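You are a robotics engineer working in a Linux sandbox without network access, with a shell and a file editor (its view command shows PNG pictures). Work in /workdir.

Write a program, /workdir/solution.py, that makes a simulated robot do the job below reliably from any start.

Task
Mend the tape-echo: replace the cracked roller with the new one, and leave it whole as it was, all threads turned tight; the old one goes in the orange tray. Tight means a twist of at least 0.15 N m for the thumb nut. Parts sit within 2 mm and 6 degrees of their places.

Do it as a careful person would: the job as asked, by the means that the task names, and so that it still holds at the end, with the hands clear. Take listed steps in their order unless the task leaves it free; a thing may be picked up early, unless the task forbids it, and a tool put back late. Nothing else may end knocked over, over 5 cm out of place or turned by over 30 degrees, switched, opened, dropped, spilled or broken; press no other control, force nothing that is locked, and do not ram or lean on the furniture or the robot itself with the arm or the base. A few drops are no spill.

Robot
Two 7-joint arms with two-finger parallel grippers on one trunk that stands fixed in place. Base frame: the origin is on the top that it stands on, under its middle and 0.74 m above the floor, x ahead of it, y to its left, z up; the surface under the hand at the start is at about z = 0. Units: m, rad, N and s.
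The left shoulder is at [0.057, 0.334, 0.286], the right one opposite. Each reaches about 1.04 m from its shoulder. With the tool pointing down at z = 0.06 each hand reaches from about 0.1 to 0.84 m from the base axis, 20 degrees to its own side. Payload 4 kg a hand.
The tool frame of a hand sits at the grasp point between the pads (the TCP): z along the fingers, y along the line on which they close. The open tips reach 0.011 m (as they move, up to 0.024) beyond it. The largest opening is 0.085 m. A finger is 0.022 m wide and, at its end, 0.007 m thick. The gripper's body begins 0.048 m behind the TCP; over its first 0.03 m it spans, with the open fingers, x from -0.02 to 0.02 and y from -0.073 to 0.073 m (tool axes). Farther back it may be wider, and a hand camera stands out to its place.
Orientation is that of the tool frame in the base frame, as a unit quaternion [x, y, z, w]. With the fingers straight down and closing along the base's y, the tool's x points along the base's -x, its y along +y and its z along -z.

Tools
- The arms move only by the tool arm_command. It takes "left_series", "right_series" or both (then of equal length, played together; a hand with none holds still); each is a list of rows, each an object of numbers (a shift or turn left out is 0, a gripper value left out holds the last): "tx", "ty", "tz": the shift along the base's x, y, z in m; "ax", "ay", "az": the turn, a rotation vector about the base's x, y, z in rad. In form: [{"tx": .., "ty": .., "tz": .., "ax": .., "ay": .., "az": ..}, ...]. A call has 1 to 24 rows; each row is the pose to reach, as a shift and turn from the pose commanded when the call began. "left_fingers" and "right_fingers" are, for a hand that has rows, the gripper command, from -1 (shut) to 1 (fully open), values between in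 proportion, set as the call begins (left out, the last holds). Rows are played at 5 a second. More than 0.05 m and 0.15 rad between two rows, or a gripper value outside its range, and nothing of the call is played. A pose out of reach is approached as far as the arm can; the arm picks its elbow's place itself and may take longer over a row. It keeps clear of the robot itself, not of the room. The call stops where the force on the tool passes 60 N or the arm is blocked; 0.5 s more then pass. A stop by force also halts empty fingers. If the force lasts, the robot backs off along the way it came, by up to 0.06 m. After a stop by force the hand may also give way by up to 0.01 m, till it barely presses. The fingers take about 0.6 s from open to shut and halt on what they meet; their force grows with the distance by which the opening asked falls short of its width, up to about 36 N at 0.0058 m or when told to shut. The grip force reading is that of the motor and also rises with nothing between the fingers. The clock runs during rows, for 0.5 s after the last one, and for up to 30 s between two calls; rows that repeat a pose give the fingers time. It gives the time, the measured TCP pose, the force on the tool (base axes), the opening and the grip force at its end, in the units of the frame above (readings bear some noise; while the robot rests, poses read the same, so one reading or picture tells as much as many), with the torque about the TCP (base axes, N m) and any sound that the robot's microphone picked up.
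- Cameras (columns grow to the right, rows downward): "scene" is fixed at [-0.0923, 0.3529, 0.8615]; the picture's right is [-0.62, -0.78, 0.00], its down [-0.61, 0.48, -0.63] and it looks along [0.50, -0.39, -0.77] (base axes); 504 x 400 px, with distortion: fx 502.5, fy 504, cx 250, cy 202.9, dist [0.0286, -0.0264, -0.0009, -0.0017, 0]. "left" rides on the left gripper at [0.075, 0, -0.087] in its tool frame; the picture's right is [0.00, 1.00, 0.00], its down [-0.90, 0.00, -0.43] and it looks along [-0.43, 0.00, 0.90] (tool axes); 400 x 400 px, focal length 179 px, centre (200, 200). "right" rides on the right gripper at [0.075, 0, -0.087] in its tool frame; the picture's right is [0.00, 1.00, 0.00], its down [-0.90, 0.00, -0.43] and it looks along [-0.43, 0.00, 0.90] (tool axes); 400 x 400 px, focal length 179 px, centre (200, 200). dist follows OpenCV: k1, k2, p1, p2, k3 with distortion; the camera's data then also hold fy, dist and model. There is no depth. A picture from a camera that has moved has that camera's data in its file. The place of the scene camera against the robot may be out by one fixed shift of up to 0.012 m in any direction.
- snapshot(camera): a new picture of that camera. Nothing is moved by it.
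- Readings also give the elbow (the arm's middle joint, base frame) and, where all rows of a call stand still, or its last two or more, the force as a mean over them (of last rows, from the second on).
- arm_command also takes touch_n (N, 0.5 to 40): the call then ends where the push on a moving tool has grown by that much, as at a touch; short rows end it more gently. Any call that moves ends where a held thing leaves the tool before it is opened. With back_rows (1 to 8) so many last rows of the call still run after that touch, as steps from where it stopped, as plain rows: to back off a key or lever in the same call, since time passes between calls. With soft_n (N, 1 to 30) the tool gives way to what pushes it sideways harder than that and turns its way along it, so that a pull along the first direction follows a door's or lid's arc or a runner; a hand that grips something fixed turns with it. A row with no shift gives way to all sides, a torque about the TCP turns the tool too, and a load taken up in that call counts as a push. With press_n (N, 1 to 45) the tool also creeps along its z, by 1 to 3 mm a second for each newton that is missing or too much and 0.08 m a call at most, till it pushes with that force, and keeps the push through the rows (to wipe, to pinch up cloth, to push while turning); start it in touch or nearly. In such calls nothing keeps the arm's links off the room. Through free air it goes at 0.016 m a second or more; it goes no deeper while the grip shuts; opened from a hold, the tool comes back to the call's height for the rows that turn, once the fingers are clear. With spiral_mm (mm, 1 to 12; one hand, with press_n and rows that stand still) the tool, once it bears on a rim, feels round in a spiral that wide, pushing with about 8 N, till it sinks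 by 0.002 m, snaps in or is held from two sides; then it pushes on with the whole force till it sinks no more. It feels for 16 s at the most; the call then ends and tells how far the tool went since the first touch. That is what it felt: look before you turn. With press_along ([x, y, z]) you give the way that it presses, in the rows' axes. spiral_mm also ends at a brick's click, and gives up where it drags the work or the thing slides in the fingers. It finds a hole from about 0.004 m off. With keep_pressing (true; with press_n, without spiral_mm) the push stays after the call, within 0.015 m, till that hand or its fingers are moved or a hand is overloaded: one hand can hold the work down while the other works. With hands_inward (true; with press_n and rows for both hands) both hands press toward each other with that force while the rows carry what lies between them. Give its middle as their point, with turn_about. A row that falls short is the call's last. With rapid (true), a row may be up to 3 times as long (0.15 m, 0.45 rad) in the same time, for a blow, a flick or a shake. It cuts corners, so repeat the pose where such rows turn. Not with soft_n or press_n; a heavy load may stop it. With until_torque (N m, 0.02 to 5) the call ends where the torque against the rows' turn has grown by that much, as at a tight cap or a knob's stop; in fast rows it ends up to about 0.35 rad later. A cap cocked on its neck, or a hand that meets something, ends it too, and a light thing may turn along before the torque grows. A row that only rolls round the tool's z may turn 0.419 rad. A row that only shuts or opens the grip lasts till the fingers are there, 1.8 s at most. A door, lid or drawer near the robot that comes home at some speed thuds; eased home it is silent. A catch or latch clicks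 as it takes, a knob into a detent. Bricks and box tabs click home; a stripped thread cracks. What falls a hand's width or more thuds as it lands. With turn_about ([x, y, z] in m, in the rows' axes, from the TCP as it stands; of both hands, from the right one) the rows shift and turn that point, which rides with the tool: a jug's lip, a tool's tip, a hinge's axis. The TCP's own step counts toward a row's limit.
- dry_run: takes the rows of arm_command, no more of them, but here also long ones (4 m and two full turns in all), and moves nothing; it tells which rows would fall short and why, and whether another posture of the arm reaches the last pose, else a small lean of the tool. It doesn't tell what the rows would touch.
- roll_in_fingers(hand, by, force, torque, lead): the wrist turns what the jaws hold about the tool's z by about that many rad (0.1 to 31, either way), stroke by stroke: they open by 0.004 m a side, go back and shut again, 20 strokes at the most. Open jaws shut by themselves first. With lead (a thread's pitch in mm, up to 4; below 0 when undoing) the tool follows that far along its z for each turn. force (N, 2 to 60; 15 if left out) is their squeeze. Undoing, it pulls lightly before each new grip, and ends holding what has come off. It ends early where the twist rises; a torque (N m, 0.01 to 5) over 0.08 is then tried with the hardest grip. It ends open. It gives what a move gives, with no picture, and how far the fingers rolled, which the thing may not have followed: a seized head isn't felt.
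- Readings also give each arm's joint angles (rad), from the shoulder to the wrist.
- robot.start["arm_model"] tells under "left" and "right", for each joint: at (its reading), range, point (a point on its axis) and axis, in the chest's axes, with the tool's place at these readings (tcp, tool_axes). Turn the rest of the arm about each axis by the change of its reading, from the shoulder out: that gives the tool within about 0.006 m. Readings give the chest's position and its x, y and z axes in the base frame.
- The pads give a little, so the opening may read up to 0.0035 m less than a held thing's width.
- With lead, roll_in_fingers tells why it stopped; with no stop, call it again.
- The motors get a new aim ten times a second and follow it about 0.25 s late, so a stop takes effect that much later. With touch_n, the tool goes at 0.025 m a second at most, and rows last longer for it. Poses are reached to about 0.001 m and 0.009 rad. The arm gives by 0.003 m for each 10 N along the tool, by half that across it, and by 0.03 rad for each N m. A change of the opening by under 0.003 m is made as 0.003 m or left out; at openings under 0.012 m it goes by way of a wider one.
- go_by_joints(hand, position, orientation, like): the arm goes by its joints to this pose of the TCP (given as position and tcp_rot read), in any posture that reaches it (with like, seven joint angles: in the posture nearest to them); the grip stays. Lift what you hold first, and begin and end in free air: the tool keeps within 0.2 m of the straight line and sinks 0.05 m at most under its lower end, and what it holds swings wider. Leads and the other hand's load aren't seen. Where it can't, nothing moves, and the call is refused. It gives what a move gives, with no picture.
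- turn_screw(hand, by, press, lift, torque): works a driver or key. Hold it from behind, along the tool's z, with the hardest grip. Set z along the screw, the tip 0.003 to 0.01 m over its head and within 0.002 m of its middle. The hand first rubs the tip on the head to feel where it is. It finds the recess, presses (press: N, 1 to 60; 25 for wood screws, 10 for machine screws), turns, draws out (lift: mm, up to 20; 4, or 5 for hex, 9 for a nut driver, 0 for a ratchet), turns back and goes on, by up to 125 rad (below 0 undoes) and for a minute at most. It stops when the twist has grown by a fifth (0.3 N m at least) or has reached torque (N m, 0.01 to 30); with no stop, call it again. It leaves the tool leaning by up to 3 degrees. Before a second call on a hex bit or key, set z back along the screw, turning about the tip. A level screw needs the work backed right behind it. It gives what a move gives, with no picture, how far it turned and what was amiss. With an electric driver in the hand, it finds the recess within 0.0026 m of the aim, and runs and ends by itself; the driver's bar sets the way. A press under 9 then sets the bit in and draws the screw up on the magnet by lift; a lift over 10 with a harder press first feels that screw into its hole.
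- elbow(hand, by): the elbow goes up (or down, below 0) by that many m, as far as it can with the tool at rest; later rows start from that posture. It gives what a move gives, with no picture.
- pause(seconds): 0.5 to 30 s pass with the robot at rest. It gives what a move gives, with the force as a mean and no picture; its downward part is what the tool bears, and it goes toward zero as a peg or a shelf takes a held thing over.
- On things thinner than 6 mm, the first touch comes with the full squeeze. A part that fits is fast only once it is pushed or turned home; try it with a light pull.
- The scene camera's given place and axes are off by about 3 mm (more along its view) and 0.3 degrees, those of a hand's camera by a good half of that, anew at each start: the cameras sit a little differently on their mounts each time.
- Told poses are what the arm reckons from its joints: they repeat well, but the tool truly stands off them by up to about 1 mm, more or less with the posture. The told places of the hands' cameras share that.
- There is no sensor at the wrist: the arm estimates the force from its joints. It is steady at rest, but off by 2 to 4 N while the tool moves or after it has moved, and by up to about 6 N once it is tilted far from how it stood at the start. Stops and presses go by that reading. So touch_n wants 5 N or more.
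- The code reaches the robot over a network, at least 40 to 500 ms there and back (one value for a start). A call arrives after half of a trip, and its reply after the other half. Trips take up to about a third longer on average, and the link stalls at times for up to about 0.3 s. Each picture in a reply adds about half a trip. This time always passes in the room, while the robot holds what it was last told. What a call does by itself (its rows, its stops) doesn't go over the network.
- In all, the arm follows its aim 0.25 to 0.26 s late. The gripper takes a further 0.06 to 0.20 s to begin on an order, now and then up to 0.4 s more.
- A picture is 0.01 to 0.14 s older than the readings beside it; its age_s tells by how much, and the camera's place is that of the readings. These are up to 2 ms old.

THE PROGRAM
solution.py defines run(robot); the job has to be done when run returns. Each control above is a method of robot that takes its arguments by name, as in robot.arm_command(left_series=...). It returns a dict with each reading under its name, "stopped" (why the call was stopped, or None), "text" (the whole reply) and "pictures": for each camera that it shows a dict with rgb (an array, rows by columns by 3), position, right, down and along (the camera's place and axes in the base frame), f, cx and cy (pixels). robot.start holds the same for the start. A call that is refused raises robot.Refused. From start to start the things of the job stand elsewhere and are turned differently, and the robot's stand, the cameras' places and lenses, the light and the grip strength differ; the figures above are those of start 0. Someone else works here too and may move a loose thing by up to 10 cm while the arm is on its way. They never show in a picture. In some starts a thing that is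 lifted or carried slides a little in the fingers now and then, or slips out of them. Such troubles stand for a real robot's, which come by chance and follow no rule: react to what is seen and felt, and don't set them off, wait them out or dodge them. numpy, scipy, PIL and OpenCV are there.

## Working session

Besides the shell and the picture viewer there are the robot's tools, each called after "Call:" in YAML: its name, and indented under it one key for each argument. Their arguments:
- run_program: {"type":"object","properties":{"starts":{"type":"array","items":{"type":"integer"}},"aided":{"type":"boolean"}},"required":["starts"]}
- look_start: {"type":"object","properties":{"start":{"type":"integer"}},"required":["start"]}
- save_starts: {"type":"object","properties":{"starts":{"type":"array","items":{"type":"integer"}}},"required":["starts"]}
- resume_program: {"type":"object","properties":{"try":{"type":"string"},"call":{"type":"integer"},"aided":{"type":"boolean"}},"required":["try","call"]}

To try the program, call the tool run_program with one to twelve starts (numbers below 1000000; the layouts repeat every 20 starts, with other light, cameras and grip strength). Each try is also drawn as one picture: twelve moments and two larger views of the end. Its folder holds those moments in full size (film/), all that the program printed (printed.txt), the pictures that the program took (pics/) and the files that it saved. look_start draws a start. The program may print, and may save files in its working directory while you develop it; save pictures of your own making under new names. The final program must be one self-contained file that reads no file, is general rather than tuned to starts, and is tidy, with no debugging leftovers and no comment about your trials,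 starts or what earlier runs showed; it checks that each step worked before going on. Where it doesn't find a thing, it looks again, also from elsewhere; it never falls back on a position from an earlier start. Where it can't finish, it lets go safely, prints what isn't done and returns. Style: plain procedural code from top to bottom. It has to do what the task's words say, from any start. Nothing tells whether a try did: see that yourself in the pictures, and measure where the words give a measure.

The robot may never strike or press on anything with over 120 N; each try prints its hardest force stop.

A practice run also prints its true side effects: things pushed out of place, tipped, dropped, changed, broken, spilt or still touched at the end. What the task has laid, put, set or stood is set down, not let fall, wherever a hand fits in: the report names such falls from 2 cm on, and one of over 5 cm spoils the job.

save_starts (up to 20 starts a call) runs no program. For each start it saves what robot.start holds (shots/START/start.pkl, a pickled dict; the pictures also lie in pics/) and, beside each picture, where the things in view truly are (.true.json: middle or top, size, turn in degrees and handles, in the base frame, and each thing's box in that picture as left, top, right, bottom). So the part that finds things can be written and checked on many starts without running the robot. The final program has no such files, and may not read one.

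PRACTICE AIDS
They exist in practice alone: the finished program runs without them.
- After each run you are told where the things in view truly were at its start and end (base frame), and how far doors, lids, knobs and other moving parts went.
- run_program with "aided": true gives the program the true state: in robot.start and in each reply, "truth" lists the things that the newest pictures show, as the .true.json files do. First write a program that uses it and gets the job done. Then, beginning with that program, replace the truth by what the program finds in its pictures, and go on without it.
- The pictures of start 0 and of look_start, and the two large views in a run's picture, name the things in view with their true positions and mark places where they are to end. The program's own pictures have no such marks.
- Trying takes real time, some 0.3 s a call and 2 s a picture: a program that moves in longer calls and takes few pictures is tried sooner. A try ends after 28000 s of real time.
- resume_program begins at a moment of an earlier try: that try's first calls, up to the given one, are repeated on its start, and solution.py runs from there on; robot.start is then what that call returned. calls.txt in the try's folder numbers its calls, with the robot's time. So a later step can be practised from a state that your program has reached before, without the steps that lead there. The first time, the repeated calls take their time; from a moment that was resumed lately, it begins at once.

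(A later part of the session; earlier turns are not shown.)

```bash
cd /workdir; sed -n 320,640p core.py
```

```text
def see_tray(picture, near, half):
    xy, rim = grid(near, half + 0.07, 0.001), BOARD + 0.022
    red, green, blue = np.moveaxis(np.log(from_above(picture, xy, rim) + 8), -1, 0)
    orange = np.uint8((red - green > 0.4) & (green - blue > 0.3) & in_view(picture, xy, rim))
    orange = cv2.morphologyEx(orange, cv2.MORPH_OPEN, np.ones((3, 3), np.uint8))
    outlines = cv2.findContours(orange, cv2.RETR_EXTERNAL, cv2.CHAIN_APPROX_SIMPLE)[0]
    for outline in sorted(outlines, key=cv2.contourArea, reverse=True):
        (column, row), sides, _ = cv2.minAreaRect(outline)
        if 70 < min(sides) and max(sides) < 115 and cv2.contourArea(outline) > 0.6 * np.prod(sides):
            return np.array([*(xy[0, 0] + np.array([row, column]) * 0.001), BOARD, job['echo'][2]])


def edges(shades, cell):
    """Each point's edge as a vector at twice its angle, of a length that levels off at 1."""
    gx, gy = np.gradient(cv2.GaussianBlur(shades, (0, 0), 0.0005 / cell), cell * 1000, axis=(0, 1))
    xx, yy, xy = (gx * gx).mean(2), (gy * gy).mean(2), (gx * gy).mean(2)
    strength = np.sqrt(xx + yy) + 1e-6
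    return np.dstack([xx - yy, 2 * xy]) / (strength * (strength + 0.1))[..., None]


def shifted(image, by):
    matrix = np.array([[1, 0, -by[1]], [0, 1, -by[0]]], float)
    return cv2.warpAffine(image, matrix, image.shape[::-1], borderMode=cv2.BORDER_REPLICATE)


def ring_colour(shades, inner, outer, cell):
    """Brightness, redness and yellowness (all as logarithms) of a ring round each point."""
    radius = np.linalg.norm(grid((0, 0), outer, cell), axis=2)
    ring = np.float32((radius >= inner) & (radius <= outer))
    red, green, blue = np.moveaxis(cv2.filter2D(shades, -1, ring / ring.sum()), -1, 0)
    return (red + green + blue) / 3, red - green, green - blue


def coloured_like(part, shades, cell):
    radius = part['width'] / 2
    light, red, yellow = ring_colour(shades, 0.65 * radius, 0.88 * radius, cell)
    _, _, hub_yellow = ring_colour(shades, 0.28 * radius, 0.45 * radius, cell)
    grey = (red > -0.1) & (red < 0.26) & (yellow < 0.36)
    return {
        'nut': grey & (light > 3.9) & (hub_yellow < yellow + 0.15),
        'cap': red - yellow > 0.4,
        'spacer': (red > 0.18) & (yellow - red > 0.25),
        'new roller': grey & (hub_yellow > yellow + 0.15),
        'old roller': (red > 0.19) & (hub_yellow > yellow + 0.1),
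    }[part['kind']]


def round_scores(picture, part, xy, floor, cell):
    """How well the part would fit the picture with its middle at each point: outline, ring and colour."""
    shades = np.log(from_above(picture, xy, floor + part['height']) + 8)
    top, foot = edges(shades, cell), edges(np.log(from_above(picture, xy, floor + part['hem']) + 8), cell)
    to_camera = picture['position'][:2] - xy
    outline = ring = 0
    for angle in np.arange(32) * np.pi / 16:
        out, radial = turned(angle)[:, 0], np.float32(turned(2 * angle)[:, 0])
        rim = out * part['width'] / 2 / cell
        outline += np.maximum(shifted(top @ radial, rim), (to_camera @ out > 0) * shifted(foot @ radial, rim)) / 32
        if part['ring']:
            ring += shifted(top @ radial, out * part['ring'] / cell) / 32
    score = (2 * outline + ring) / 3 if part['ring'] else outline
    return score * coloured_like(part, shades, cell)


def see_round(picture, name, near, floor, half):
    part, wide = PARTS[name], half > 0.05
    cell = 0.001 if wide else 0.0004
    xy = grid(near, half + part['width'] / 2, cell)
    score = round_scores(picture, part, xy, floor, cell)
    score *= (np.abs(xy - near[:2]).max(2) <= half) & (floor_at(xy, name) == floor)
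    top, eye = floor + part['height'], picture['position']
    if wide:
        score *= in_view(picture, xy, top)
    for block in blocks(name, 'tray') + job['shunned']:
        if block[3] > floor + 0.005 and (wide or not in_seat(name, near)):
            score *= gap_to(block, xy) > 0.004
            if wide:
                score *= gap_to(block, xy + (eye[:2] - xy) * max(block[3] - top, 0) / (eye[2] - top)) > 0
    best = np.unravel_index(score.argmax(), score.shape)
    if score[best] > 0.25:
        return score[best], np.array([*xy[best], floor, 0.0])


def shows_hole(picture, place):
    """Is the cap at this place dark in its middle?"""
    shades = np.log(from_above(picture, grid(place, 0.008, 0.0004), place[2] + PARTS['cap']['height']) + 8)
    middle, rim = (ring_colour(shades, *radii, 0.0004)[0][20, 20] for radii in [(0, 0.002), (0.005, 0.0068)])
    return middle < rim - 0.4


def see(picture, name, near, half):
    """The place of a thing within half of near, or None."""
    if name == 'tray':
        return see_tray(picture, near, half)
    if name == 'cover' and name in job['doubtful']:
        return see_askew(picture, near, half + 0.02)
    floors = np.unique(floor_at(grid(near, half, 0.005), name))
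    if name == 'cover':
        found = [see_cover(picture, near, floor, half) for floor in floors]
        found = [hit for hit in found if hit and floor_at(hit[1][:2], name) == hit[1][2]]
    else:
        found = [hit for floor in floors if (hit := see_round(picture, name, near, floor, half))]
    if found:
        # A thing also fits, nearly as well, a little farther off on a floor below its own.
        score, place = max(found, key=lambda hit: hit[0])
        rivals = [hit[1] for hit in found if hit[0] > 0.7 * score and apart(hit[1], place) < 0.03]
        return max(rivals, key=lambda rival: rival[2])


def scan(picture, name):
    """The place of a thing anywhere in the picture, or None."""
    height = picture['position'][2]
    middle = picture['position'][:2] + 0.2 * height * turned(heading(picture))[:, 0]
    return see(picture, name, middle, 0.65 * height)


# ---------------------------------------------------------------- moving

def reading(what):
    return job['reading'][f"{job['hand']}_{what}"]


def measured():
    """The TCP's position and yaw; the wrist's joint tells which full turn the yaw is in."""
    x, y, _, _ = reading('tcp_rot')
    roughly = SIDE[job['hand']] * (2.0 - reading('joint angles')[6])
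    return np.append(reading('position'), nearest_turn(2 * np.arctan2(-x, y), roughly, 2 * np.pi))


def measured_lean():
    x, y, z = Rotation.from_quat(reading('tcp_rot')).apply([0, 0, -1])
    return np.array([-y, x]) / np.sinc(np.arccos(min(z, 1)) / np.pi)


def aim():
    return job['aim'][job['hand']]


def by_its_faces(name):
    return name != 'cover' and abs(reading('finger_gap') - PARTS[name]['height']) < 0.002


def holds(name, slack=0.005):
    """A part that has gone astray may stand on its rim, and then be held askew or by its faces."""
    width = PARTS[name]['width']
    across = width - slack < reading('finger_gap') < max(1.15 * width, width + 0.004)
    return across or (name in job['doubtful'] and by_its_faces(name))


def move(goal, opening=None, step=0.045, wait=0, **options):
    """Go straight to [x, y, z, yaw], upright unless a lean follows. Returns why the move was stopped, if it was."""
    goal, lean = np.array(goal[:4]), np.append(goal[4:], [0, 0])[:2] - measured_lean()
    hand, change = job['hand'], goal - aim()
    if abs(change[3]) > 0.5:
        options['rapid'] = True
    if abs(change[3]) > 0.5 or not change.any():
        lean *= 0
    whole = np.r_[change[:3], lean, change[3]]
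    turn = 0.41 if 'rapid' in options else 0.14
    count = int(np.ceil(max(np.linalg.norm(whole[:3]) / step, np.linalg.norm(whole[3:]) / turn, 1)))
    count = min(count, 24 - wait)
    shares = [0] * wait + [(i + 1) / count for i in range(count)]
    options[hand + '_series'] = [dict(zip(('tx', 'ty', 'tz', 'ax', 'ay', 'az'), (whole * s).tolist())) for s in shares]
    if opening is not None:
        options[hand + '_fingers'] = min(2 * opening / WIDE - 1, 1)
    job['reading'] = job['robot'].arm_command(**options)

    # Rows count from the commanded pose, which is not told: keep an estimate of it.
    stopped, miss = job['reading']['stopped'], measured() - goal
    job['aim'][hand] = goal + miss * (1 if stopped or np.linalg.norm(miss[:3]) > 0.003 else 0.25)
    if job['held'] and not holds(job['held']):
        name, job['held'] = job['held'], None
        job['places'][name] = np.array([*aim()[:2], floor_at(aim()[:2], name), aim()[3]])
        raise Mishap(f'the {name} slipped out of the fingers')
    if 'touch_n' not in options and 'press_n' not in options and (stopped or np.linalg.norm(miss[:3]) > 0.012):
        raise Mishap(f'the arm did not get there ({stopped or "out of reach"})')
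    return stopped


def at_height(z):
    return np.array([*aim()[:2], z, aim()[3]])


def fingers(opening):
    move(aim(), opening, wait=1)


def feel(goal, force, step=0.004, due_below=np.inf):
    """Go slowly till the tool meets something, and make sure of an early touch. Returns the height reached."""
    for _ in range(3):
        move(goal, step=step, touch_n=force)
        if measured()[2] < due_below:
            break
    return measured()[2]


def clear_height(xy):
    """The lowest height at which the hand and what it holds pass over everything on the way to xy."""
    name = job['held']
    if name in (None, 'cover'):
        return 0.158 if name else 0.15
    way = np.linspace(aim()[:2], xy[:2], 60)
    tops = [block[3] for block in blocks(name) if gap_to(block, way).min() < 0.03]
    return max(tops + [BOARD]) + 0.012 + PARTS[name]['grip']


def travel(xy, z, yaw, opening=None):
    if apart(xy, aim()) > 0.012 or abs(yaw - aim()[3]) > 0.1:
        high = max(clear_height(xy), z)
        if aim()[2] < high - 0.003:
            move(at_height(high))
        move([*xy[:2], high, yaw], opening)
        if high == z:
            return
    if job['held'] or z > aim()[2] - 0.005:
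        move([*xy[:2], z, yaw], opening)
    elif move([*xy[:2], z, yaw], opening, step=0.01, touch_n=15):
        job['failed grips'].append(np.array([*xy[:2], z, yaw]))
        raise Mishap('the hand met something on its way down')


def park():
    side = SIDE[job['hand']]
    move(at_height(max(aim()[2], 0.25)))
    move([0.36, side * 0.25, 0.34, 0])
    move([0.38, side * 0.52, 0.36, side * 1.1])


def change_hands():
    park()
    job['hand'] = 'left' if job['hand'] == 'right' else 'right'
    move([0.33, SIDE[job['hand']] * 0.17, 0.3, 0])


# ---------------------------------------------------------------- finding, taking and laying

def close_in(name, place):
    """Hover over a thing till two looks in a row agree on its place. None if it is not there."""
    part = PARTS[name]
    hover = part['height'] + {'cover': 0.062, 'tray': 0.14}.get(name, 0.045)
    opening = None if job['held'] else opening_for(name) + (0.011 if name == 'cover' else 0.004)
    for looks in range(5):
        travel(place, place[2] + hover, place[3], opening)
        seen = see(look(), name, place, 0.04 if name == 'tray' else 0.018)
        if seen is None:
            return None
        seen[3] = nearest_turn(seen[3], place[3], np.pi) if name == 'cover' else place[3]
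        if looks and np.linalg.norm(seen[:3] - place[:3]) < (0.004 if name == 'tray' else 0.002):
            return (seen + place) / 2
        place = seen


def with_yaw(name, place, last):
    """The place, with the yaw to take the thing by."""
    if name == 'tray':
        yaw = job['echo'][2]
    elif name == 'cover':
        yaw = nearest_turn(nearest_turn(place[3], last[3], np.pi), SIDE[job['hand']] * 1.4, 2 * np.pi)
    elif in_seat(name, place):
        yaw = job['seats'][name][3]
    else:
        yaw = roomiest_yaw(name, place, 0 if last is None else last[3])
    return np.append(place[:3], yaw)


def lookouts(near):
    posts = [on_echo((x, y)) for x in (0.13, -0.01) for y in (0, 0.15, -0.15, 0.3, -0.3)]
    posts.sort(key=lambda post: apart(post, near))
    above = np.array([min(near[0] + 0.04, on_echo((0.13, 0))[0]), near[1]])
    return [above] + posts[:3] + [above] + posts[3:]


def locate(name):
    """Find a thing and hover over it, looking round from several places if it is not where it was."""
    last = job['places'].get(name)
    for source in lookouts(on_echo((0.1, 0))) if last is None else [last] + lookouts(last):
        place = source
        if len(source) == 2:
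            travel(within_reach(source, 0.17, job['hand']), 0.17, 0, None if job['held'] else WIDE)
            place = scan(look(), name)
            if place is None:
                continue
        if not reaches(place, job['hand']):
            other = 'left' if job['hand'] == 'right' else 'right'
            if job['held'] or not reaches(place, other):
                continue
            change_hands()
        place = close_in(name, with_yaw(name, place, last))
        if place is not None:
            job['places'][name] = place
            return place
    raise Mishap(f'the {name} was not found')


def grip(name, place):
    point = place[:3] + [0, 0, PARTS[name]['grip']]
    move([*(point + 0.02 * axes_of(place)[:, 2]), *place[3:]], opening_for(name))
    leeway = np.clip(PARTS[name]['height'] - 0.004, 0.003, 0.008) if name in job['doubtful'] else 0.003
    down = feel([*point, *place[3:]], 10) < point[2] + leeway
    if down:
        fingers(0)
    if not (down and holds(name, slack=0.0016) and (not by_its_faces(name) or comes_off())):
        job['failed grips'].append(place)
        raise Mishap(f'the fingers missed the {name}' if down else f'the fingers met something over the {name}')


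def stroke_ends():
    """The least and the greatest yaw of a stroke at a nut."""
    return np.sort(STROKE * SIDE[job['hand']])


def note_nut(name, height):
    """A nut's seat is as high as the nut stands on its thread."""
    xy, height = on_echo(STUDS[name]), np.clip(height, NUT_SEAT, THREAD_START)
    job['seats'][name] = job['places'][name] = np.array([*xy, height, job['echo'][2]])


def swing(name, yaw):
    """Turn the open hand round a nut on its stud."""
    move([*aim()[:2], job['seats'][name][2] + NUT['grip'], yaw], opening_for(name), wait=2)
```

```bash
cd /workdir; cat x7.py; cat dev.py; cat mk.py; cat lg.sh; wc -l runs/026_start48/log.txt; grep -n "SABOT\|AFTER QUARTER\|Mishap\|STEP" runs/026_start48/log.txt | head -80
```

```text
# ---- practice: stand parts on their rim / upside down at random places, then let the program cope
MAX_CALLS, MAX_CLOCK = 1500, 3200

def truth_of(name):
    for cam in (job['hand'], 'scene'):
        T = job['robot'].snapshot(camera=cam).get('truth') or []
        got = [(np.round(np.subtract(t['centre'], [*job['echo'][:2], 0]), 3).tolist(), t['tilt'], t['yaw']) for t in T if t['name'] == TRUE[name]]
        if got: return got

_qt = quarter_turn
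def quarter_turn(name, *a):
    _qt(name, *a)
    log('   AFTER QUARTER', name, truth_of(name))

def sabotage(name, quarters):
    if 'rng' not in D:
        D['rng'] = np.random.default_rng(int(np.asarray(job['robot'].start['pictures']['left']['rgb']).sum()))
    rng = D['rng']
    if name in job['doubtful']:
        return
    try:
        fetch(name); spot = turning_spot(name); lay(spot); move([*aim()[:3], spot[3]])
        for turn in QUARTER_TURNS[:quarters]:
            quarter_turn(name, spot, *turn)
        move(at_height(spot[2] + 0.06))
        grip(name, spot); job['held'] = name
        move(at_height(aim()[2] + 0.028), step=0.01)
        for _ in range(3000):
            at = on_echo((rng.uniform(-0.135, -0.04), rng.uniform(-0.13, 0.13)) if rng.random() < 0.8 else (rng.uniform(-0.13, 0.1), rng.uniform(-0.2, 0.2)))
            floors = floor_at(grid(at, 0.012, 0.006), name)
            target = np.array([*at, floors.max(), SIDE[job['hand']] * rng.uniform(-1.2, 1.9)])
            if floors.min() == floors.max() and reaches(target, job['hand']) and crowding(name, target, blocks(name), 0.003) == 0:
                break
        lay(target)
        off = rng.normal(0, 0.004 if rng.random() < 0.6 else 0.025, 2)
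        job['places'][name] = np.array([*(target[:2] + off), floor_at(target[:2] + off, name), 0])
        log('SABOTAGED', name, quarters, target.round(3), off.round(3), truth_of(name))
    finally:
        job['doubtful'].add(name)

def tipped(name, quarters):
    return [(f'tip {name}', sabotage, name, quarters), (f'mend {name}', bring, name, lay_aside)]

STEPS[:] = (STEPS[:3] + tipped('left nut', 1) + STEPS[3:4] + tipped('right nut', 1) + STEPS[4:7] + tipped('cap', 1) + STEPS[7:8]
            + tipped('spacer', 1) + tipped('cap', 2))
_lookouts = lookouts
def lookouts(near): return _lookouts(near)[:7]

def persist(step, arguments):
    for attempt in range(5):
        try:
            if attempt:
                recover()
            return step(*arguments)
        except Mishap as mishap:
            print(f'Mishap in {D["step"]}: {mishap}.')
            if 'not found' in str(mishap) and 'faces' not in str(mishap): break
    print('GAVE UP', D['step'])
    recover()


# ================================================================ DEV WRAPPER
import pickle, time, traceback
RESUME = None
STOP_AFTER = None
MAX_CALLS, MAX_CLOCK = 900, 1500
D = dict(n=0, k=0, truth=None, t0=None, last=None, errs=[])
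TRUE = {'left nut': 'thumb nut', 'right nut': 'thumb nut', 'old roller': 'cracked roller', 'new roller': 'new roller',
        'spacer': 'brass spacer', 'cap': 'spindle cap', 'cover': 'head cover', 'tray': 'scrap tray'}


def log(*a):
    with open('log.txt', 'a') as f:
        print(*a, file=f)


class Proxy:
    def __init__(s, robot):
        s.robot, s.start, s.Refused = robot, robot.start, robot.Refused
        D['t0'] = robot.start['clock']; D['last'] = robot.start; D['truth'] = robot.start.get('truth')

    def __getattr__(s, k):
        def call(**kw):
            D['n'] += 1
            if D['n'] > MAX_CALLS or D['last']['clock'] - D['t0'] > MAX_CLOCK:
                raise SystemExit('budget')
            try:
                r = getattr(s.robot, k)(**kw)
            except s.Refused as e:
                log(f"{D['n']} REFUSED {k} {e} {kw}")
                raise
            if 'truth' in r:
                D['truth'] = r['truth']
            if k == 'snapshot':
                D['k'] += 1
                return r
            D['last'] = r
            h = job['hand']
            skip = ('left_', 'right_', 'chest', 'clock', 'left joints', 'right joints')
            extra = [l for l in r['text'].split('\n') if not l.startswith(skip)]
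            m = measured_of(r, h)
            opts = {a: (round(b, 2) if isinstance(b, float) else b) for a, b in kw.items() if 'series' not in a and a != 'hand'}
            n = len(kw.get(h + '_series', []))
            z = Rotation.from_quat(r[h + '_tcp_rot']).apply([0, 0, 1])
            log(f"{D['n']} [{r['clock']:.1f}|{time.time() % 1e4:.0f}] {k[:4]} {h[0]} n{n} {np.round(m[:3], 4).tolist()} y={np.degrees(m[3]):.1f} l={np.degrees(np.arcsin(min(1, np.hypot(z[0], z[1])))):.1f}"
                f" F={r[h + '_force']} g={r[h + '_finger_gap']} ff={r[h + '_finger_force']} {opts or ''} {extra or ''}")
            return r
        return call


def measured_of(r, h):
    x, y, _ = Rotation.from_quat(r[h + '_tcp_rot']).apply([-1, 0, 0])
    return np.append(r[h + '_position'], nearest_turn(np.arctan2(y, x), SIDE[h] * (2.0 - r[h + '_joint angles'][6]), 2 * np.pi))


_look, _see, _see_round, _run = look, see, see_round, run


def look():
    p = _look()
    state = {k: v for k, v in job.items() if k not in ('robot', 'reading')}
    ok, jpg = cv2.imencode('.png', np.asarray(p['rgb'])[..., ::-1])
    pickle.dump((p, D['truth'], dict(job=state, step=D.get('step'), clock=D['last']['clock'])), open(f"s{D['k']:03d}.pkl", 'wb'))
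    return p


def see_round(*a):
    hit = _see_round(*a)
    D.setdefault('scores', []).append(None if hit is None else round(float(hit[0]), 2))
    return hit


def see(picture, name, near, half):
    t = time.process_time(); D['scores'] = []
    place = _see(picture, name, near, half)
    true = [x for x in D['truth'] or [] if x['name'] == TRUE[name]]
    ref = near if place is None else place
    true = min(true, key=lambda x: apart(x['centre'], ref), default=None)
    err = None if true is None or place is None else np.round((place[:2] - true['centre'][:2]) * 1000, 1).tolist()
    log(f"   SEE s{D['k']:03d} {name} half={half:.3f} -> {None if place is None else np.round(place, 4).tolist()} {D['scores']} err={err}"
        f" true={true and (true['centre'], true['tilt'])} {time.process_time() - t:.1f}s")
    return place


def wrap(index, label, step):
    def go(*a):
        D['step'] = label
        state = {k: v for k, v in job.items() if k not in ('robot', 'reading')}
        if index not in D.setdefault('seen', set()):
            pickle.dump((D['n'], state), open(f'state{index:02d}.pk', 'wb'))
        D['seen'].add(index)
        log(f"=== {index} {label} (after call {D['n']})")
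        if STOP_AFTER is not None and index > STOP_AFTER:
            raise Trouble('dev stop')
        step(*a)
    return go


_print = print
def print(*a, **k):
    if 'file' not in k:
        log('PRINT', *a)
    _print(*a, **k)


def run(robot):
    STEPS[:] = [(s[0], wrap(i, s[0], s[1]), *s[2:]) for i, s in enumerate(STEPS)]
    if RESUME:
        def restore():
            job.update(pickle.loads(RESUME[1]))
        STEPS[:] = [('restore', restore)] + STEPS[RESUME[0]:]
    try:
        _run(Proxy(robot))
    except Exception:
        print(traceback.format_exc())
    print('calls', D['n'], 'clock', D['last']['clock'])
"""mk.py [stop=N] [resume=RUN:INDEX] [extra=file]"""
import sys, pickle, glob
a = dict(x.split('=') for x in sys.argv[1:])
dev = open('dev.py').read()
if 'stop' in a: dev = dev.replace('STOP_AFTER = None', f"STOP_AFTER = {a['stop']}")
if 'resume' in a:
    run, i = a['resume'].split(':')
    n, st = pickle.load(open(glob.glob(f'runs/{run}*/state{int(i):02d}.pk')[0], 'rb'))
    dev = dev.replace('RESUME = None', f"RESUME = ({i}, {pickle.dumps(st)!r})")
    print('resume after own call', n)
src = open('core.py').read() + dev + (open(a['extra']).read() if 'extra' in a else '')
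compile(src, 'solution.py', 'exec')
open('solution.py', 'w').write(src)
#!/bin/bash
# lg.sh RUN from to
awk -v a="$2" -v b="$3" '/^===/{p=($2>=a && $2<=b)} p' runs/$1/log.txt | sed "s/|[0-9]*\]/]/; s/arm_ //; s/'[a-z]*_fingers'/f/; s/'rapid': True/R/; s/half=[0-9.]* //; s/the commanded pose is now the measured one/CMD=MEAS/; s/, /,/g" | cut -c1-${4:-260}
646 runs/026_start48/log.txt
72:   AFTER QUARTER left nut [([-0.01, 0.029, 0.11], 90, -150.0), ([-0.012, -0.082, 0.105], 0, -90.0)]
83:SABOTAGED left nut 1 [ 0.206  0.035  0.059 -0.168] [-0.035  0.011] [([-0.067, 0.111, 0.071], 90, -100.0), ([-0.012, -0.082, 0.105], 0, -90.0)]
209:   AFTER QUARTER right nut [([-0.068, 0.11, 0.071], 90, -90.0), ([-0.009, 0.03, 0.11], 90, -150.0)]
220:SABOTAGED right nut 1 [ 0.167  0.029  0.009 -0.149] [-0.047 -0.031] [([-0.068, 0.11, 0.071], 90, -90.0), ([-0.109, 0.095, 0.021], 90, -98.0)]
279:PRINT Mishap in mend right nut: the right nut was not found.
343:   AFTER QUARTER cap [([0.039, -0.113, 0.067], 90, -150.0)]
355:SABOTAGED cap 1 [ 0.226 -0.073  0.059  0.019] [ 0.005 -0.003] [([-0.048, 0.008, 0.067], 90, -88.0)]
449:   AFTER QUARTER spacer [([0.04, -0.112, 0.068], 90, -150.0)]
461:SABOTAGED spacer 1 [ 0.161 -0.055  0.009  0.164] [-0.002  0.   ] [([-0.114, 0.025, 0.018], 90, -81.0)]
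525:   AFTER QUARTER spacer [([0.039, -0.11, 0.062], 0, 53.0)]
577:   AFTER QUARTER cap [([0.039, -0.111, 0.064], 180, -175.0)]
587:   AFTER QUARTER cap [([0.038, -0.108, 0.067], 85, -146.0)]
599:SABOTAGED cap 2 [ 0.228 -0.05   0.059 -1.217] [ 0.002 -0.   ] [([-0.047, 0.035, 0.067], 85, -156.0)]
```

```bash
cd /workdir; ./lg.sh 026_start48 4 4 230; ./lg.sh 026_start48 12 12 230
```

```text
=== 4 mend left nut (after call 80)
81 [189.9] r n1 [0.2063,0.0347,0.1501] y=-9.6 l=0.1 F=[0.7,0.6,-2.1] g=0.0353 ff=0.1  
82 [190.7] r n1 [0.1709,0.0456,0.1505] y=-15.1 l=0.2 F=[-0.1,0.8,0.2] g=0.0353 ff=0.0 {f: -0.16} 
83 [194.6] r n9 [0.1713,0.0459,0.0677] y=-15.1 l=0.2 F=[0.5,0.0,0.6] g=0.0353 ff=0.0 {'touch_n': 15,f: -0.16} 
   SEE s012 left nut -> None [None,None] err=None true=([0.208,0.031,0.071],90) 0.1s
85 [196.0] r n3 [0.171,0.046,0.1706] y=-14.9 l=0.1 F=[0.6,1.1,-1.2] g=0.0353 ff=0.1  
86 [197.0] r n2 [0.2119,0.0462,0.1699] y=-0.1 l=0.5 F=[0.0,-0.2,-1.3] g=0.0851 ff=0.1 {f: 1.0} 
   SEE s013 left nut -> [0.2027,0.0372,0.059,0.0] [None,None,0.25,None,None] err=[-5.3,6.2] true=([0.208,0.031,0.071],90) 2.6s
88 [200.9] r n1 [0.203,0.0375,0.1497] y=-0.2 l=0.4 F=[0.7,0.7,-0.5] g=0.0356 ff=0.1 {f: -0.16} 
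89 [202.8] r n4 [0.202,0.0374,0.1176] y=0.2 l=0.2 F=[0.1,-0.3,0.1] g=0.0356 ff=0.0 {'touch_n': 15,f: -0.16} 
   SEE s014 left nut -> [0.1991,0.034,0.059,0.0] [None,0.34] err=[-8.9,3.0] true=([0.208,0.031,0.071],90) 0.1s
91 [203.9] r n1 [0.1995,0.0341,0.1181] y=-0.3 l=0.1 F=[0.8,1.4,-0.5] g=0.0356 ff=0.0 {f: -0.16} 
   SEE s015 left nut -> [0.1979,0.0328,0.059,0.0] [None,0.32] err=[-10.1,1.8] true=([0.208,0.031,0.071],90) 0.1s
93 [205.0] r n1 [0.1984,0.0334,0.1178] y=-0.3 l=0.2 F=[1.2,2.0,-0.3] g=0.0356 ff=0.1 {f: -0.16} 
   SEE s016 left nut -> [0.2013,0.031,0.059,0.0] [None,0.32] err=[-6.7,0.0] true=([0.208,0.031,0.071],90) 0.1s
95 [206.1] r n1 [0.2012,0.0304,0.1177] y=0.1 l=0.3 F=[1.1,2.2,-0.6] g=0.0356 ff=0.0 {f: -0.16} 
   SEE s017 left nut -> [0.1985,0.0334,0.059,0.0] [None,0.32] err=[-9.5,2.4] true=([0.208,0.031,0.071],90) 0.1s
97 [207.1] r n1 [0.1982,0.0342,0.1179] y=0.0 l=0.3 F=[2.4,1.1,-1.1] g=0.0356 ff=0.1 {f: -0.16} 
   SEE s018 left nut -> [0.2013,0.031,0.059,0.0] [None,0.32] err=[-6.7,0.0] true=([0.208,0.031,0.071],90) 0.1s
99 [208.2] r n1 [0.2007,0.0307,0.1176] y=0.1 l=0.3 F=[0.4,2.0,-1.5] g=0.0356 ff=0.1 {f: -0.16} 
   SEE s019 left nut -> [0.1985,0.0334,0.059,0.0] [None,0.33] err=[-9.5,2.4] true=([0.208,0.031,0.071],90) 0.1s
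101 [209.2] r n1 [0.1986,0.0336,0.1178] y=0.0 l=0.3 F=[1.0,0.3,-1.4] g=0.0356 ff=0.2 {f: -0.16} 
   SEE s020 left nut -> [0.2013,0.031,0.059,0.0] [None,0.31] err=[-6.7,0.0] true=([0.208,0.031,0.071],90) 0.1s
103 [210.5] r n2 [0.1988,0.033,0.1705] y=0.0 l=0.3 F=[0.4,0.3,-0.4] g=0.0356 ff=0.1  
104 [211.8] r n1 [0.2385,0.0335,0.1703] y=-0.1 l=0.1 F=[-0.4,0.9,-0.1] g=0.0848 ff=0.0 {f: 1.0} 
   SEE s021 left nut -> [0.2051,0.0362,0.059,0.0] [None,None,0.26,None,None] err=[-2.9,5.2] true=([0.208,0.031,0.071],90) 2.6s
106 [215.8] r n1 [0.2052,0.0364,0.1502] y=-0.2 l=0.3 F=[0.4,1.3,0.3] g=0.0353 ff=0.1 {f: -0.16} 
107 [217.6] r n4 [0.2045,0.0363,0.1178] y=-0.1 l=0.3 F=[-0.6,1.3,-0.1] g=0.0353 ff=0.0 {'touch_n': 15,f: -0.16} 
   SEE s022 left nut -> [0.1983,0.0334,0.059,0.0] [None,0.28] err=[-9.7,2.4] true=([0.208,0.031,0.071],90) 0.1s
109 [218.8] r n1 [0.1982,0.0333,0.1178] y=-0.1 l=0.4 F=[0.0,1.2,0.3] g=0.0353 ff=0.0 {f: -0.16} 
   SEE s023 left nut -> [0.1983,0.033,0.059,0.0] [None,0.31] err=[-9.7,2.0] true=([0.208,0.031,0.071],90) 0.2s
111 [220.4] r n1 [0.1982,0.0327,0.1046] y=-0.2 l=0.6 F=[-0.7,1.2,0.0] g=0.0314 ff=0.1 {f: -0.26} 
112 [221.9] r n5 [0.1986,0.0335,0.0848] y=-0.1 l=0.4 F=[0.3,0.0,0.8] g=0.0314 ff=0.0 {'touch_n': 10} 
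113 [223.3] r n2 [0.1986,0.0333,0.0849] y=-0.2 l=0.2 F=[0.3,-0.1,-0.1] g=0.0231 ff=43.3 {f: -1.0} 
114 [224.5] r n3 [0.1983,0.0332,0.1139] y=-0.1 l=0.3 F=[0.3,-1.0,-1.7] g=0.0231 ff=43.2  
115 [225.3] r n1 [0.2079,0.0301,0.1034] y=-0.1 l=0.3 F=[-0.1,0.2,-0.2] g=0.0231 ff=44.1  
116 [227.3] r n7 [0.2075,0.0306,0.0848] y=-0.2 l=0.3 F=[-0.9,0.1,1.3] g=0.0231 ff=43.8 {'touch_n': 7} ["stopped in row 7 (right hand): the force on the tool changed by as much as was asked; the commanded pose now lies on the row's
117 [228.5] r n2 [0.2082,0.03,0.085] y=-0.2 l=0.3 F=[-0.9,1.0,0.4] g=0.032 ff=0.1 {f: -0.26} 
118 [229.3] r n1 [0.2081,0.0297,0.1156] y=-0.1 l=0.3 F=[0.6,0.9,-1.3] g=0.032 ff=0.1  
119 [230.6] r n1 [0.2084,0.0299,0.118] y=-0.1 l=0.3 F=[0.3,1.1,-0.7] g=0.036 ff=0.0 {f: -0.16} 
   SEE s024 left nut -> [0.212,0.0297,0.059,0.0] [None,0.31] err=[-7.0,-0.3] true=([0.219,0.03,0.071],90) 0.1s
121 [231.7] r n1 [0.2118,0.0297,0.1178] y=-0.1 l=0.3 F=[-0.2,1.4,-0.6] g=0.036 ff=0.1 {f: -0.16} 
   SEE s025 left nut -> [0.2112,0.0289,0.059,0.0] [0.28] err=[-7.8,-1.1] true=([0.219,0.03,0.071],90) 0.1s
123 [233.5] r n5 [0.2114,0.0296,0.0995] y=-0.1 l=0.2 F=[-0.2,-1.1,1.2] g=0.036 ff=0.1 {'touch_n': 10} 
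124 [234.7] r n2 [0.2121,0.0305,0.1059] y=-0.1 l=0.4 F=[-1.5,-2.1,16.0] g=0.0 ff=35.1 {f: -1.0} 
125 [236.6] r n2 [0.2121,0.0304,0.1058] y=-0.1 l=0.5 F=[-1.0,0.4,0.8] g=0.032 ff=0.1 {f: -0.26} 
126 [237.7] r n4 [0.2119,0.0307,0.1043] y=-0.0 l=0.5 F=[0.2,1.4,1.9] g=0.032 ff=0.3 {'touch_n': 10} ["stopped in row 3 (right hand): the force on the tool changed by as much as was asked; the commanded pose now lies on the row's l
127 [238.9] r n2 [0.2118,0.0297,0.1061] y=0.0 l=0.3 F=[-0.3,1.0,3.9] g=0.0 ff=34.9 {f: -1.0} 
128 [240.7] r n2 [0.2119,0.0295,0.1062] y=0.0 l=0.3 F=[0.2,1.8,-0.6] g=0.032 ff=0.0 {f: -0.26} 
129 [242.0] r n1 [0.2113,0.029,0.1172] y=0.0 l=0.4 F=[-1.2,0.4,-1.6] g=0.0399 ff=0.0 {f: -0.07} 
   SEE s026 left nut -> [0.2224,0.0437,0.059,0.0] [0.26] err=[2.4,-1.3] true=([0.22,0.045,0.071],90) 0.1s
131 [243.1] r n1 [0.2113,0.0289,0.15] y=0.0 l=0.3 F=[1.0,0.6,-1.0] g=0.0399 ff=0.0  
132 [243.9] r n1 [0.2223,0.0429,0.1493] y=0.0 l=0.3 F=[-0.4,-0.5,0.6] g=0.0399 ff=0.0 {f: -0.07} 
133 [245.7] r n4 [0.2219,0.0434,0.1171] y=0.0 l=0.2 F=[0.1,0.5,-0.1] g=0.0399 ff=0.1 {'touch_n': 15,f: -0.07} 
   SEE s027 left nut -> [0.2208,0.0457,0.059,0.0] [None,0.28] err=[0.8,0.7] true=([0.22,0.045,0.071],90) 0.1s
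135 [246.8] r n1 [0.2207,0.045,0.1175] y=-0.0 l=0.4 F=[0.5,-0.4,-0.6] g=0.0399 ff=0.0 {f: -0.07} 
   SEE s028 left nut -> [0.224,0.0461,0.059,0.0] [None,0.26] err=[4.0,1.1] true=([0.22,0.045,0.071],90) 0.1s
137 [247.9] r n1 [0.2245,0.0456,0.118] y=0.0 l=0.3 F=[0.7,0.8,-0.8] g=0.0399 ff=0.0 {f: -0.07} 
   SEE s029 left nut -> [0.2212,0.0457,0.059,0.0] [None,0.28] err=[1.2,0.7] true=([0.22,0.045,0.071],90) 0.1s
139 [249.0] r n1 [0.2212,0.0459,0.1177] y=0.0 l=0.4 F=[1.6,0.0,-0.6] g=0.0399 ff=0.0 {f: -0.07} 
   SEE s030 left nut -> [0.2212,0.0457,0.059,0.0] [None,0.27] err=[1.2,0.7] true=([0.22,0.045,0.071],90) 0.1s
141 [250.5] r n1 [0.2206,0.0457,0.1046] y=-0.1 l=0.3 F=[0.2,0.5,0.3] g=0.036 ff=0.1 {f: -0.16} 
142 [252.1] r n5 [0.2209,0.0458,0.0847] y=-0.1 l=0.3 F=[-0.7,0.4,0.4] g=0.036 ff=0.1 {'touch_n': 10} 
143 [253.5] r n2 [0.2216,0.0462,0.0854] y=-0.1 l=0.3 F=[-1.2,1.3,0.4] g=0.0228 ff=44.0 {f: -1.0} 
144 [254.7] r n3 [0.2213,0.0457,0.1131] y=-0.1 l=0.2 F=[0.2,-0.2,-1.1] g=0.0228 ff=44.2  
145 [255.5] r n1 [0.2208,0.0458,0.1364] y=-0.1 l=0.1 F=[-1.1,-0.1,-1.6] g=0.0228 ff=43.9  
146 [256.3] r n1 [0.2086,0.0298,0.1357] y=-0.1 l=0.3 F=[-0.3,0.6,-1.2] g=0.0228 ff=43.8  
147 [257.2] r n1 [0.207,0.0303,0.1029] y=0.0 l=0.2 F=[-1.1,-0.4,0.3] g=0.0228 ff=43.8  
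148 [259.2] r n7 [0.207,0.0301,0.0853] y=-0.1 l=0.2 F=[0.7,0.7,1.7] g=0.0228 ff=43.6 {'touch_n': 7} ["stopped in row 7 (right hand): the force on the tool changed by as much as was asked; the commanded pose now lies on the row's l
149 [260.5] r n2 [0.2082,0.0307,0.0852] y=-0.1 l=0.2 F=[0.7,0.1,1.0] g=0.036 ff=0.0 {f: -0.16} 
150 [261.3] r n1 [0.2081,0.0302,0.1156] y=-0.1 l=0.0 F=[-0.7,1.8,-1.2] g=0.036 ff=0.0  
=== 12 mend cap (after call 342)
343 [567.2] r n1 [0.2301,-0.076,0.1123] y=0.2 l=0.3 F=[0.4,-0.3,0.1] g=0.0277 ff=0.1 {f: -0.36} 
   SEE s065 cap -> [0.2246,-0.0716,0.059,0.0] [0.61] err=[-1.4,1.4] true=([0.226,-0.073,0.067],90) 0.1s
345 [568.2] r n1 [0.2244,-0.0712,0.1135] y=0.2 l=0.3 F=[2.1,-0.5,-0.2] g=0.0277 ff=0.1 {f: -0.36} 
   SEE s066 cap -> [0.227,-0.072,0.059,0.0] [0.64] err=[1.0,1.0] true=([0.226,-0.073,0.067],90) 0.1s
347 [569.2] r n1 [0.2269,-0.0722,0.1125] y=0.1 l=0.3 F=[1.1,1.3,0.0] g=0.0277 ff=0.0 {f: -0.36} 
   SEE s067 cap -> [0.227,-0.072,0.059,0.0] [0.63] err=[1.0,1.0] true=([0.226,-0.073,0.067],90) 0.1s
349 [570.2] r n1 [0.2267,-0.0721,0.1136] y=0.2 l=0.5 F=[1.3,0.6,0.1] g=0.0277 ff=0.2 {f: -0.36} 
   SEE s068 cap -> [0.2266,-0.0716,0.059,0.0] [0.63] err=[0.6,1.4] true=([0.226,-0.073,0.067],90) 0.1s
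351 [571.4] r n1 [0.2267,-0.0716,0.113] y=0.1 l=0.4 F=[0.7,0.8,0.2] g=0.0277 ff=0.1 {f: -0.36} 
   SEE s069 cap -> [0.227,-0.0716,0.059,0.0] [0.62] err=[1.0,1.4] true=([0.226,-0.073,0.067],90) 0.0s
353 [572.8] r n1 [0.2266,-0.0723,0.1031] y=0.2 l=0.4 F=[-0.8,-0.1,0.4] g=0.0238 ff=0.0 {f: -0.45} 
354 [574.4] r n5 [0.2268,-0.0714,0.0832] y=0.1 l=0.5 F=[-0.7,0.0,0.3] g=0.0238 ff=0.1 {'touch_n': 10} 
355 [575.8] r n2 [0.2268,-0.0713,0.0834] y=0.1 l=0.5 F=[-0.3,0.4,0.6] g=0.0158 ff=44.1 {f: -1.0} 
356 [577.0] r n3 [0.2267,-0.0716,0.111] y=0.1 l=0.3 F=[1.1,0.6,-2.3] g=0.0158 ff=43.6  
357 [577.8] r n1 [0.2066,-0.071,0.1012] y=0.1 l=0.5 F=[-1.0,-0.4,-0.4] g=0.0158 ff=43.7  
358 [579.7] r n7 [0.2069,-0.0709,0.0834] y=0.1 l=0.3 F=[0.2,-0.6,1.7] g=0.0158 ff=44.0 {'touch_n': 7} ["stopped in row 7 (right hand): the force on the tool changed by as much as was asked; the commanded pose now lies on the row's
359 [580.9] r n2 [0.207,-0.0708,0.0833] y=0.0 l=0.2 F=[0.7,-0.5,0.8] g=0.0238 ff=0.0 {f: -0.45} 
360 [581.9] r n1 [0.2068,-0.0707,0.1132] y=0.0 l=0.2 F=[-0.3,0.2,-1.2] g=0.0238 ff=0.0  
361 [583.2] r n1 [0.2077,-0.0704,0.1129] y=0.0 l=0.4 F=[-0.6,0.3,-1.3] g=0.0277 ff=0.0 {f: -0.36} 
   SEE s070 cap -> [0.2075,-0.0697,0.059,0.0] [None,0.62] err=[1.5,1.3] true=([0.206,-0.071,0.067],90) 0.1s
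363 [584.2] r n1 [0.2083,-0.07,0.1128] y=0.0 l=0.3 F=[-0.7,-0.4,-1.5] g=0.0277 ff=0.0 {f: -0.36} 
   SEE s071 cap -> [0.2051,-0.0701,0.059,0.0] [None,0.63] err=[-0.9,0.9] true=([0.206,-0.071,0.067],90) 0.1s
365 [585.2] r n1 [0.2054,-0.0704,0.1125] y=0.0 l=0.3 F=[-0.2,0.2,-1.3] g=0.0277 ff=0.1 {f: -0.36} 
   SEE s072 cap -> [0.2071,-0.0701,0.059,0.0] [None,0.63] err=[1.1,0.9] true=([0.206,-0.071,0.067],90) 0.1s
367 [586.3] r n1 [0.2069,-0.0707,0.1126] y=0.0 l=0.5 F=[-0.1,0.4,-1.0] g=0.0277 ff=0.1 {f: -0.36} 
   SEE s073 cap -> [0.2051,-0.0701,0.059,0.0] [None,0.63] err=[-0.9,0.9] true=([0.206,-0.071,0.067],90) 0.1s
369 [587.4] r n1 [0.2057,-0.0697,0.1129] y=-0.1 l=0.1 F=[0.8,0.1,-2.1] g=0.0277 ff=0.0 {f: -0.36} 
   SEE s074 cap -> [0.2071,-0.0701,0.059,0.0] [None,0.63] err=[1.1,0.9] true=([0.206,-0.071,0.067],90) 0.1s
371 [588.6] r n2 [0.2048,-0.0696,0.17] y=-0.1 l=0.3 F=[0.4,-0.2,-0.8] g=0.0277 ff=0.1  
372 [589.9] r n1 [0.2476,-0.0711,0.17] y=0.0 l=0.2 F=[-0.1,1.4,-1.6] g=0.0851 ff=0.1 {f: 1.0} 
   SEE s075 cap -> [0.2057,-0.0703,0.059,0.0] [None,None,None,0.5,None] err=[-0.3,0.7] true=([0.206,-0.071,0.067],90) 2.2s
374 [593.7] r n2 [0.2057,-0.0699,0.1504] y=-0.1 l=0.2 F=[1.1,0.6,-1.2] g=0.0277 ff=0.1 {f: -0.36} 
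375 [595.8] r n4 [0.205,-0.0705,0.1127] y=-0.1 l=0.2 F=[0.1,0.8,0.1] g=0.0277 ff=0.1 {'touch_n': 15,f: -0.36} 
   SEE s076 cap -> [0.2069,-0.0699,0.059,0.0] [None,0.63] err=[0.9,1.1] true=([0.206,-0.071,0.067],90) 0.1s
377 [596.8] r n1 [0.2076,-0.0698,0.113] y=-0.1 l=0.2 F=[-0.4,-0.1,-0.3] g=0.0277 ff=0.2 {f: -0.36} 
   SEE s077 cap -> [0.2073,-0.0699,0.059,0.0] [None,0.63] err=[1.3,1.1] true=([0.206,-0.071,0.067],90) 0.1s
380 [598.8] r n5 [0.207,-0.0698,0.0947] y=-0.1 l=0.4 F=[0.3,-0.1,1.4] g=0.0277 ff=0.1 {'touch_n': 10} 
381 [600.4] r n2 [0.2072,-0.0693,0.0975] y=0.3 l=0.4 F=[1.2,-0.8,7.5] g=0.0 ff=33.5 {f: -1.0} 
382 [602.2] r n2 [0.2071,-0.0694,0.0979] y=0.3 l=0.3 F=[1.1,-0.2,-0.6] g=0.0228 ff=0.1 {f: -0.45} 
383 [603.5] r n1 [0.2069,-0.0703,0.1099] y=-0.0 l=0.2 F=[0.4,0.5,-1.5] g=0.032 ff=0.0 {f: -0.26} 
   SEE s079 cap -> [0.2071,-0.0691,0.059,0.0] [None,0.63] err=[1.1,0.9] true=([0.206,-0.07,0.067],90) 0.1s
385 [604.6] r n1 [0.2068,-0.0691,0.1131] y=0.0 l=0.1 F=[-0.6,0.2,-0.5] g=0.032 ff=0.1 {f: -0.26} 
   SEE s080 cap -> [0.2055,-0.0691,0.059,0.0] [None,0.62] err=[-0.5,0.9] true=([0.206,-0.07,0.067],90) 0.1s
387 [606.1] r n1 [0.2061,-0.0698,0.1036] y=0.0 l=0.1 F=[-0.4,0.0,-0.3] g=0.0281 ff=0.0 {f: -0.36} 
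388 [607.9] r n6 [0.2069,-0.0689,0.0839] y=0.0 l=0.1 F=[-0.3,0.0,0.5] g=0.0281 ff=0.1 {'touch_n': 10} 
389 [609.1] r n2 [0.2069,-0.0688,0.0839] y=0.0 l=0.1 F=[-0.2,0.2,0.1] g=0.0155 ff=44.1 {f: -1.0} 
390 [610.3] r n3 [0.2067,-0.069,0.1117] y=0.0 l=0.1 F=[-0.9,-0.1,-1.8] g=0.0155 ff=44.1  
391 [611.1] r n1 [0.2068,-0.0711,0.1015] y=0.0 l=0.6 F=[-1.1,0.5,-0.3] g=0.0155 ff=43.5  
392 [613.1] r n7 [0.2073,-0.071,0.0832] y=-0.1 l=0.1 F=[1.6,-0.7,1.4] g=0.0155 ff=43.1 {'touch_n': 7} ["stopped in row 7 (right hand): the force on the tool changed by as much as was asked; the commanded pose now lies on the row's
393 [614.3] r n2 [0.2073,-0.071,0.0831] y=-0.1 l=0.1 F=[1.3,-0.5,0.7] g=0.0271 ff=0.1 {f: -0.36} 
394 [615.1] r n1 [0.2073,-0.0706,0.1138] y=-0.0 l=0.3 F=[-0.2,1.1,-1.7] g=0.0271 ff=0.1  
```

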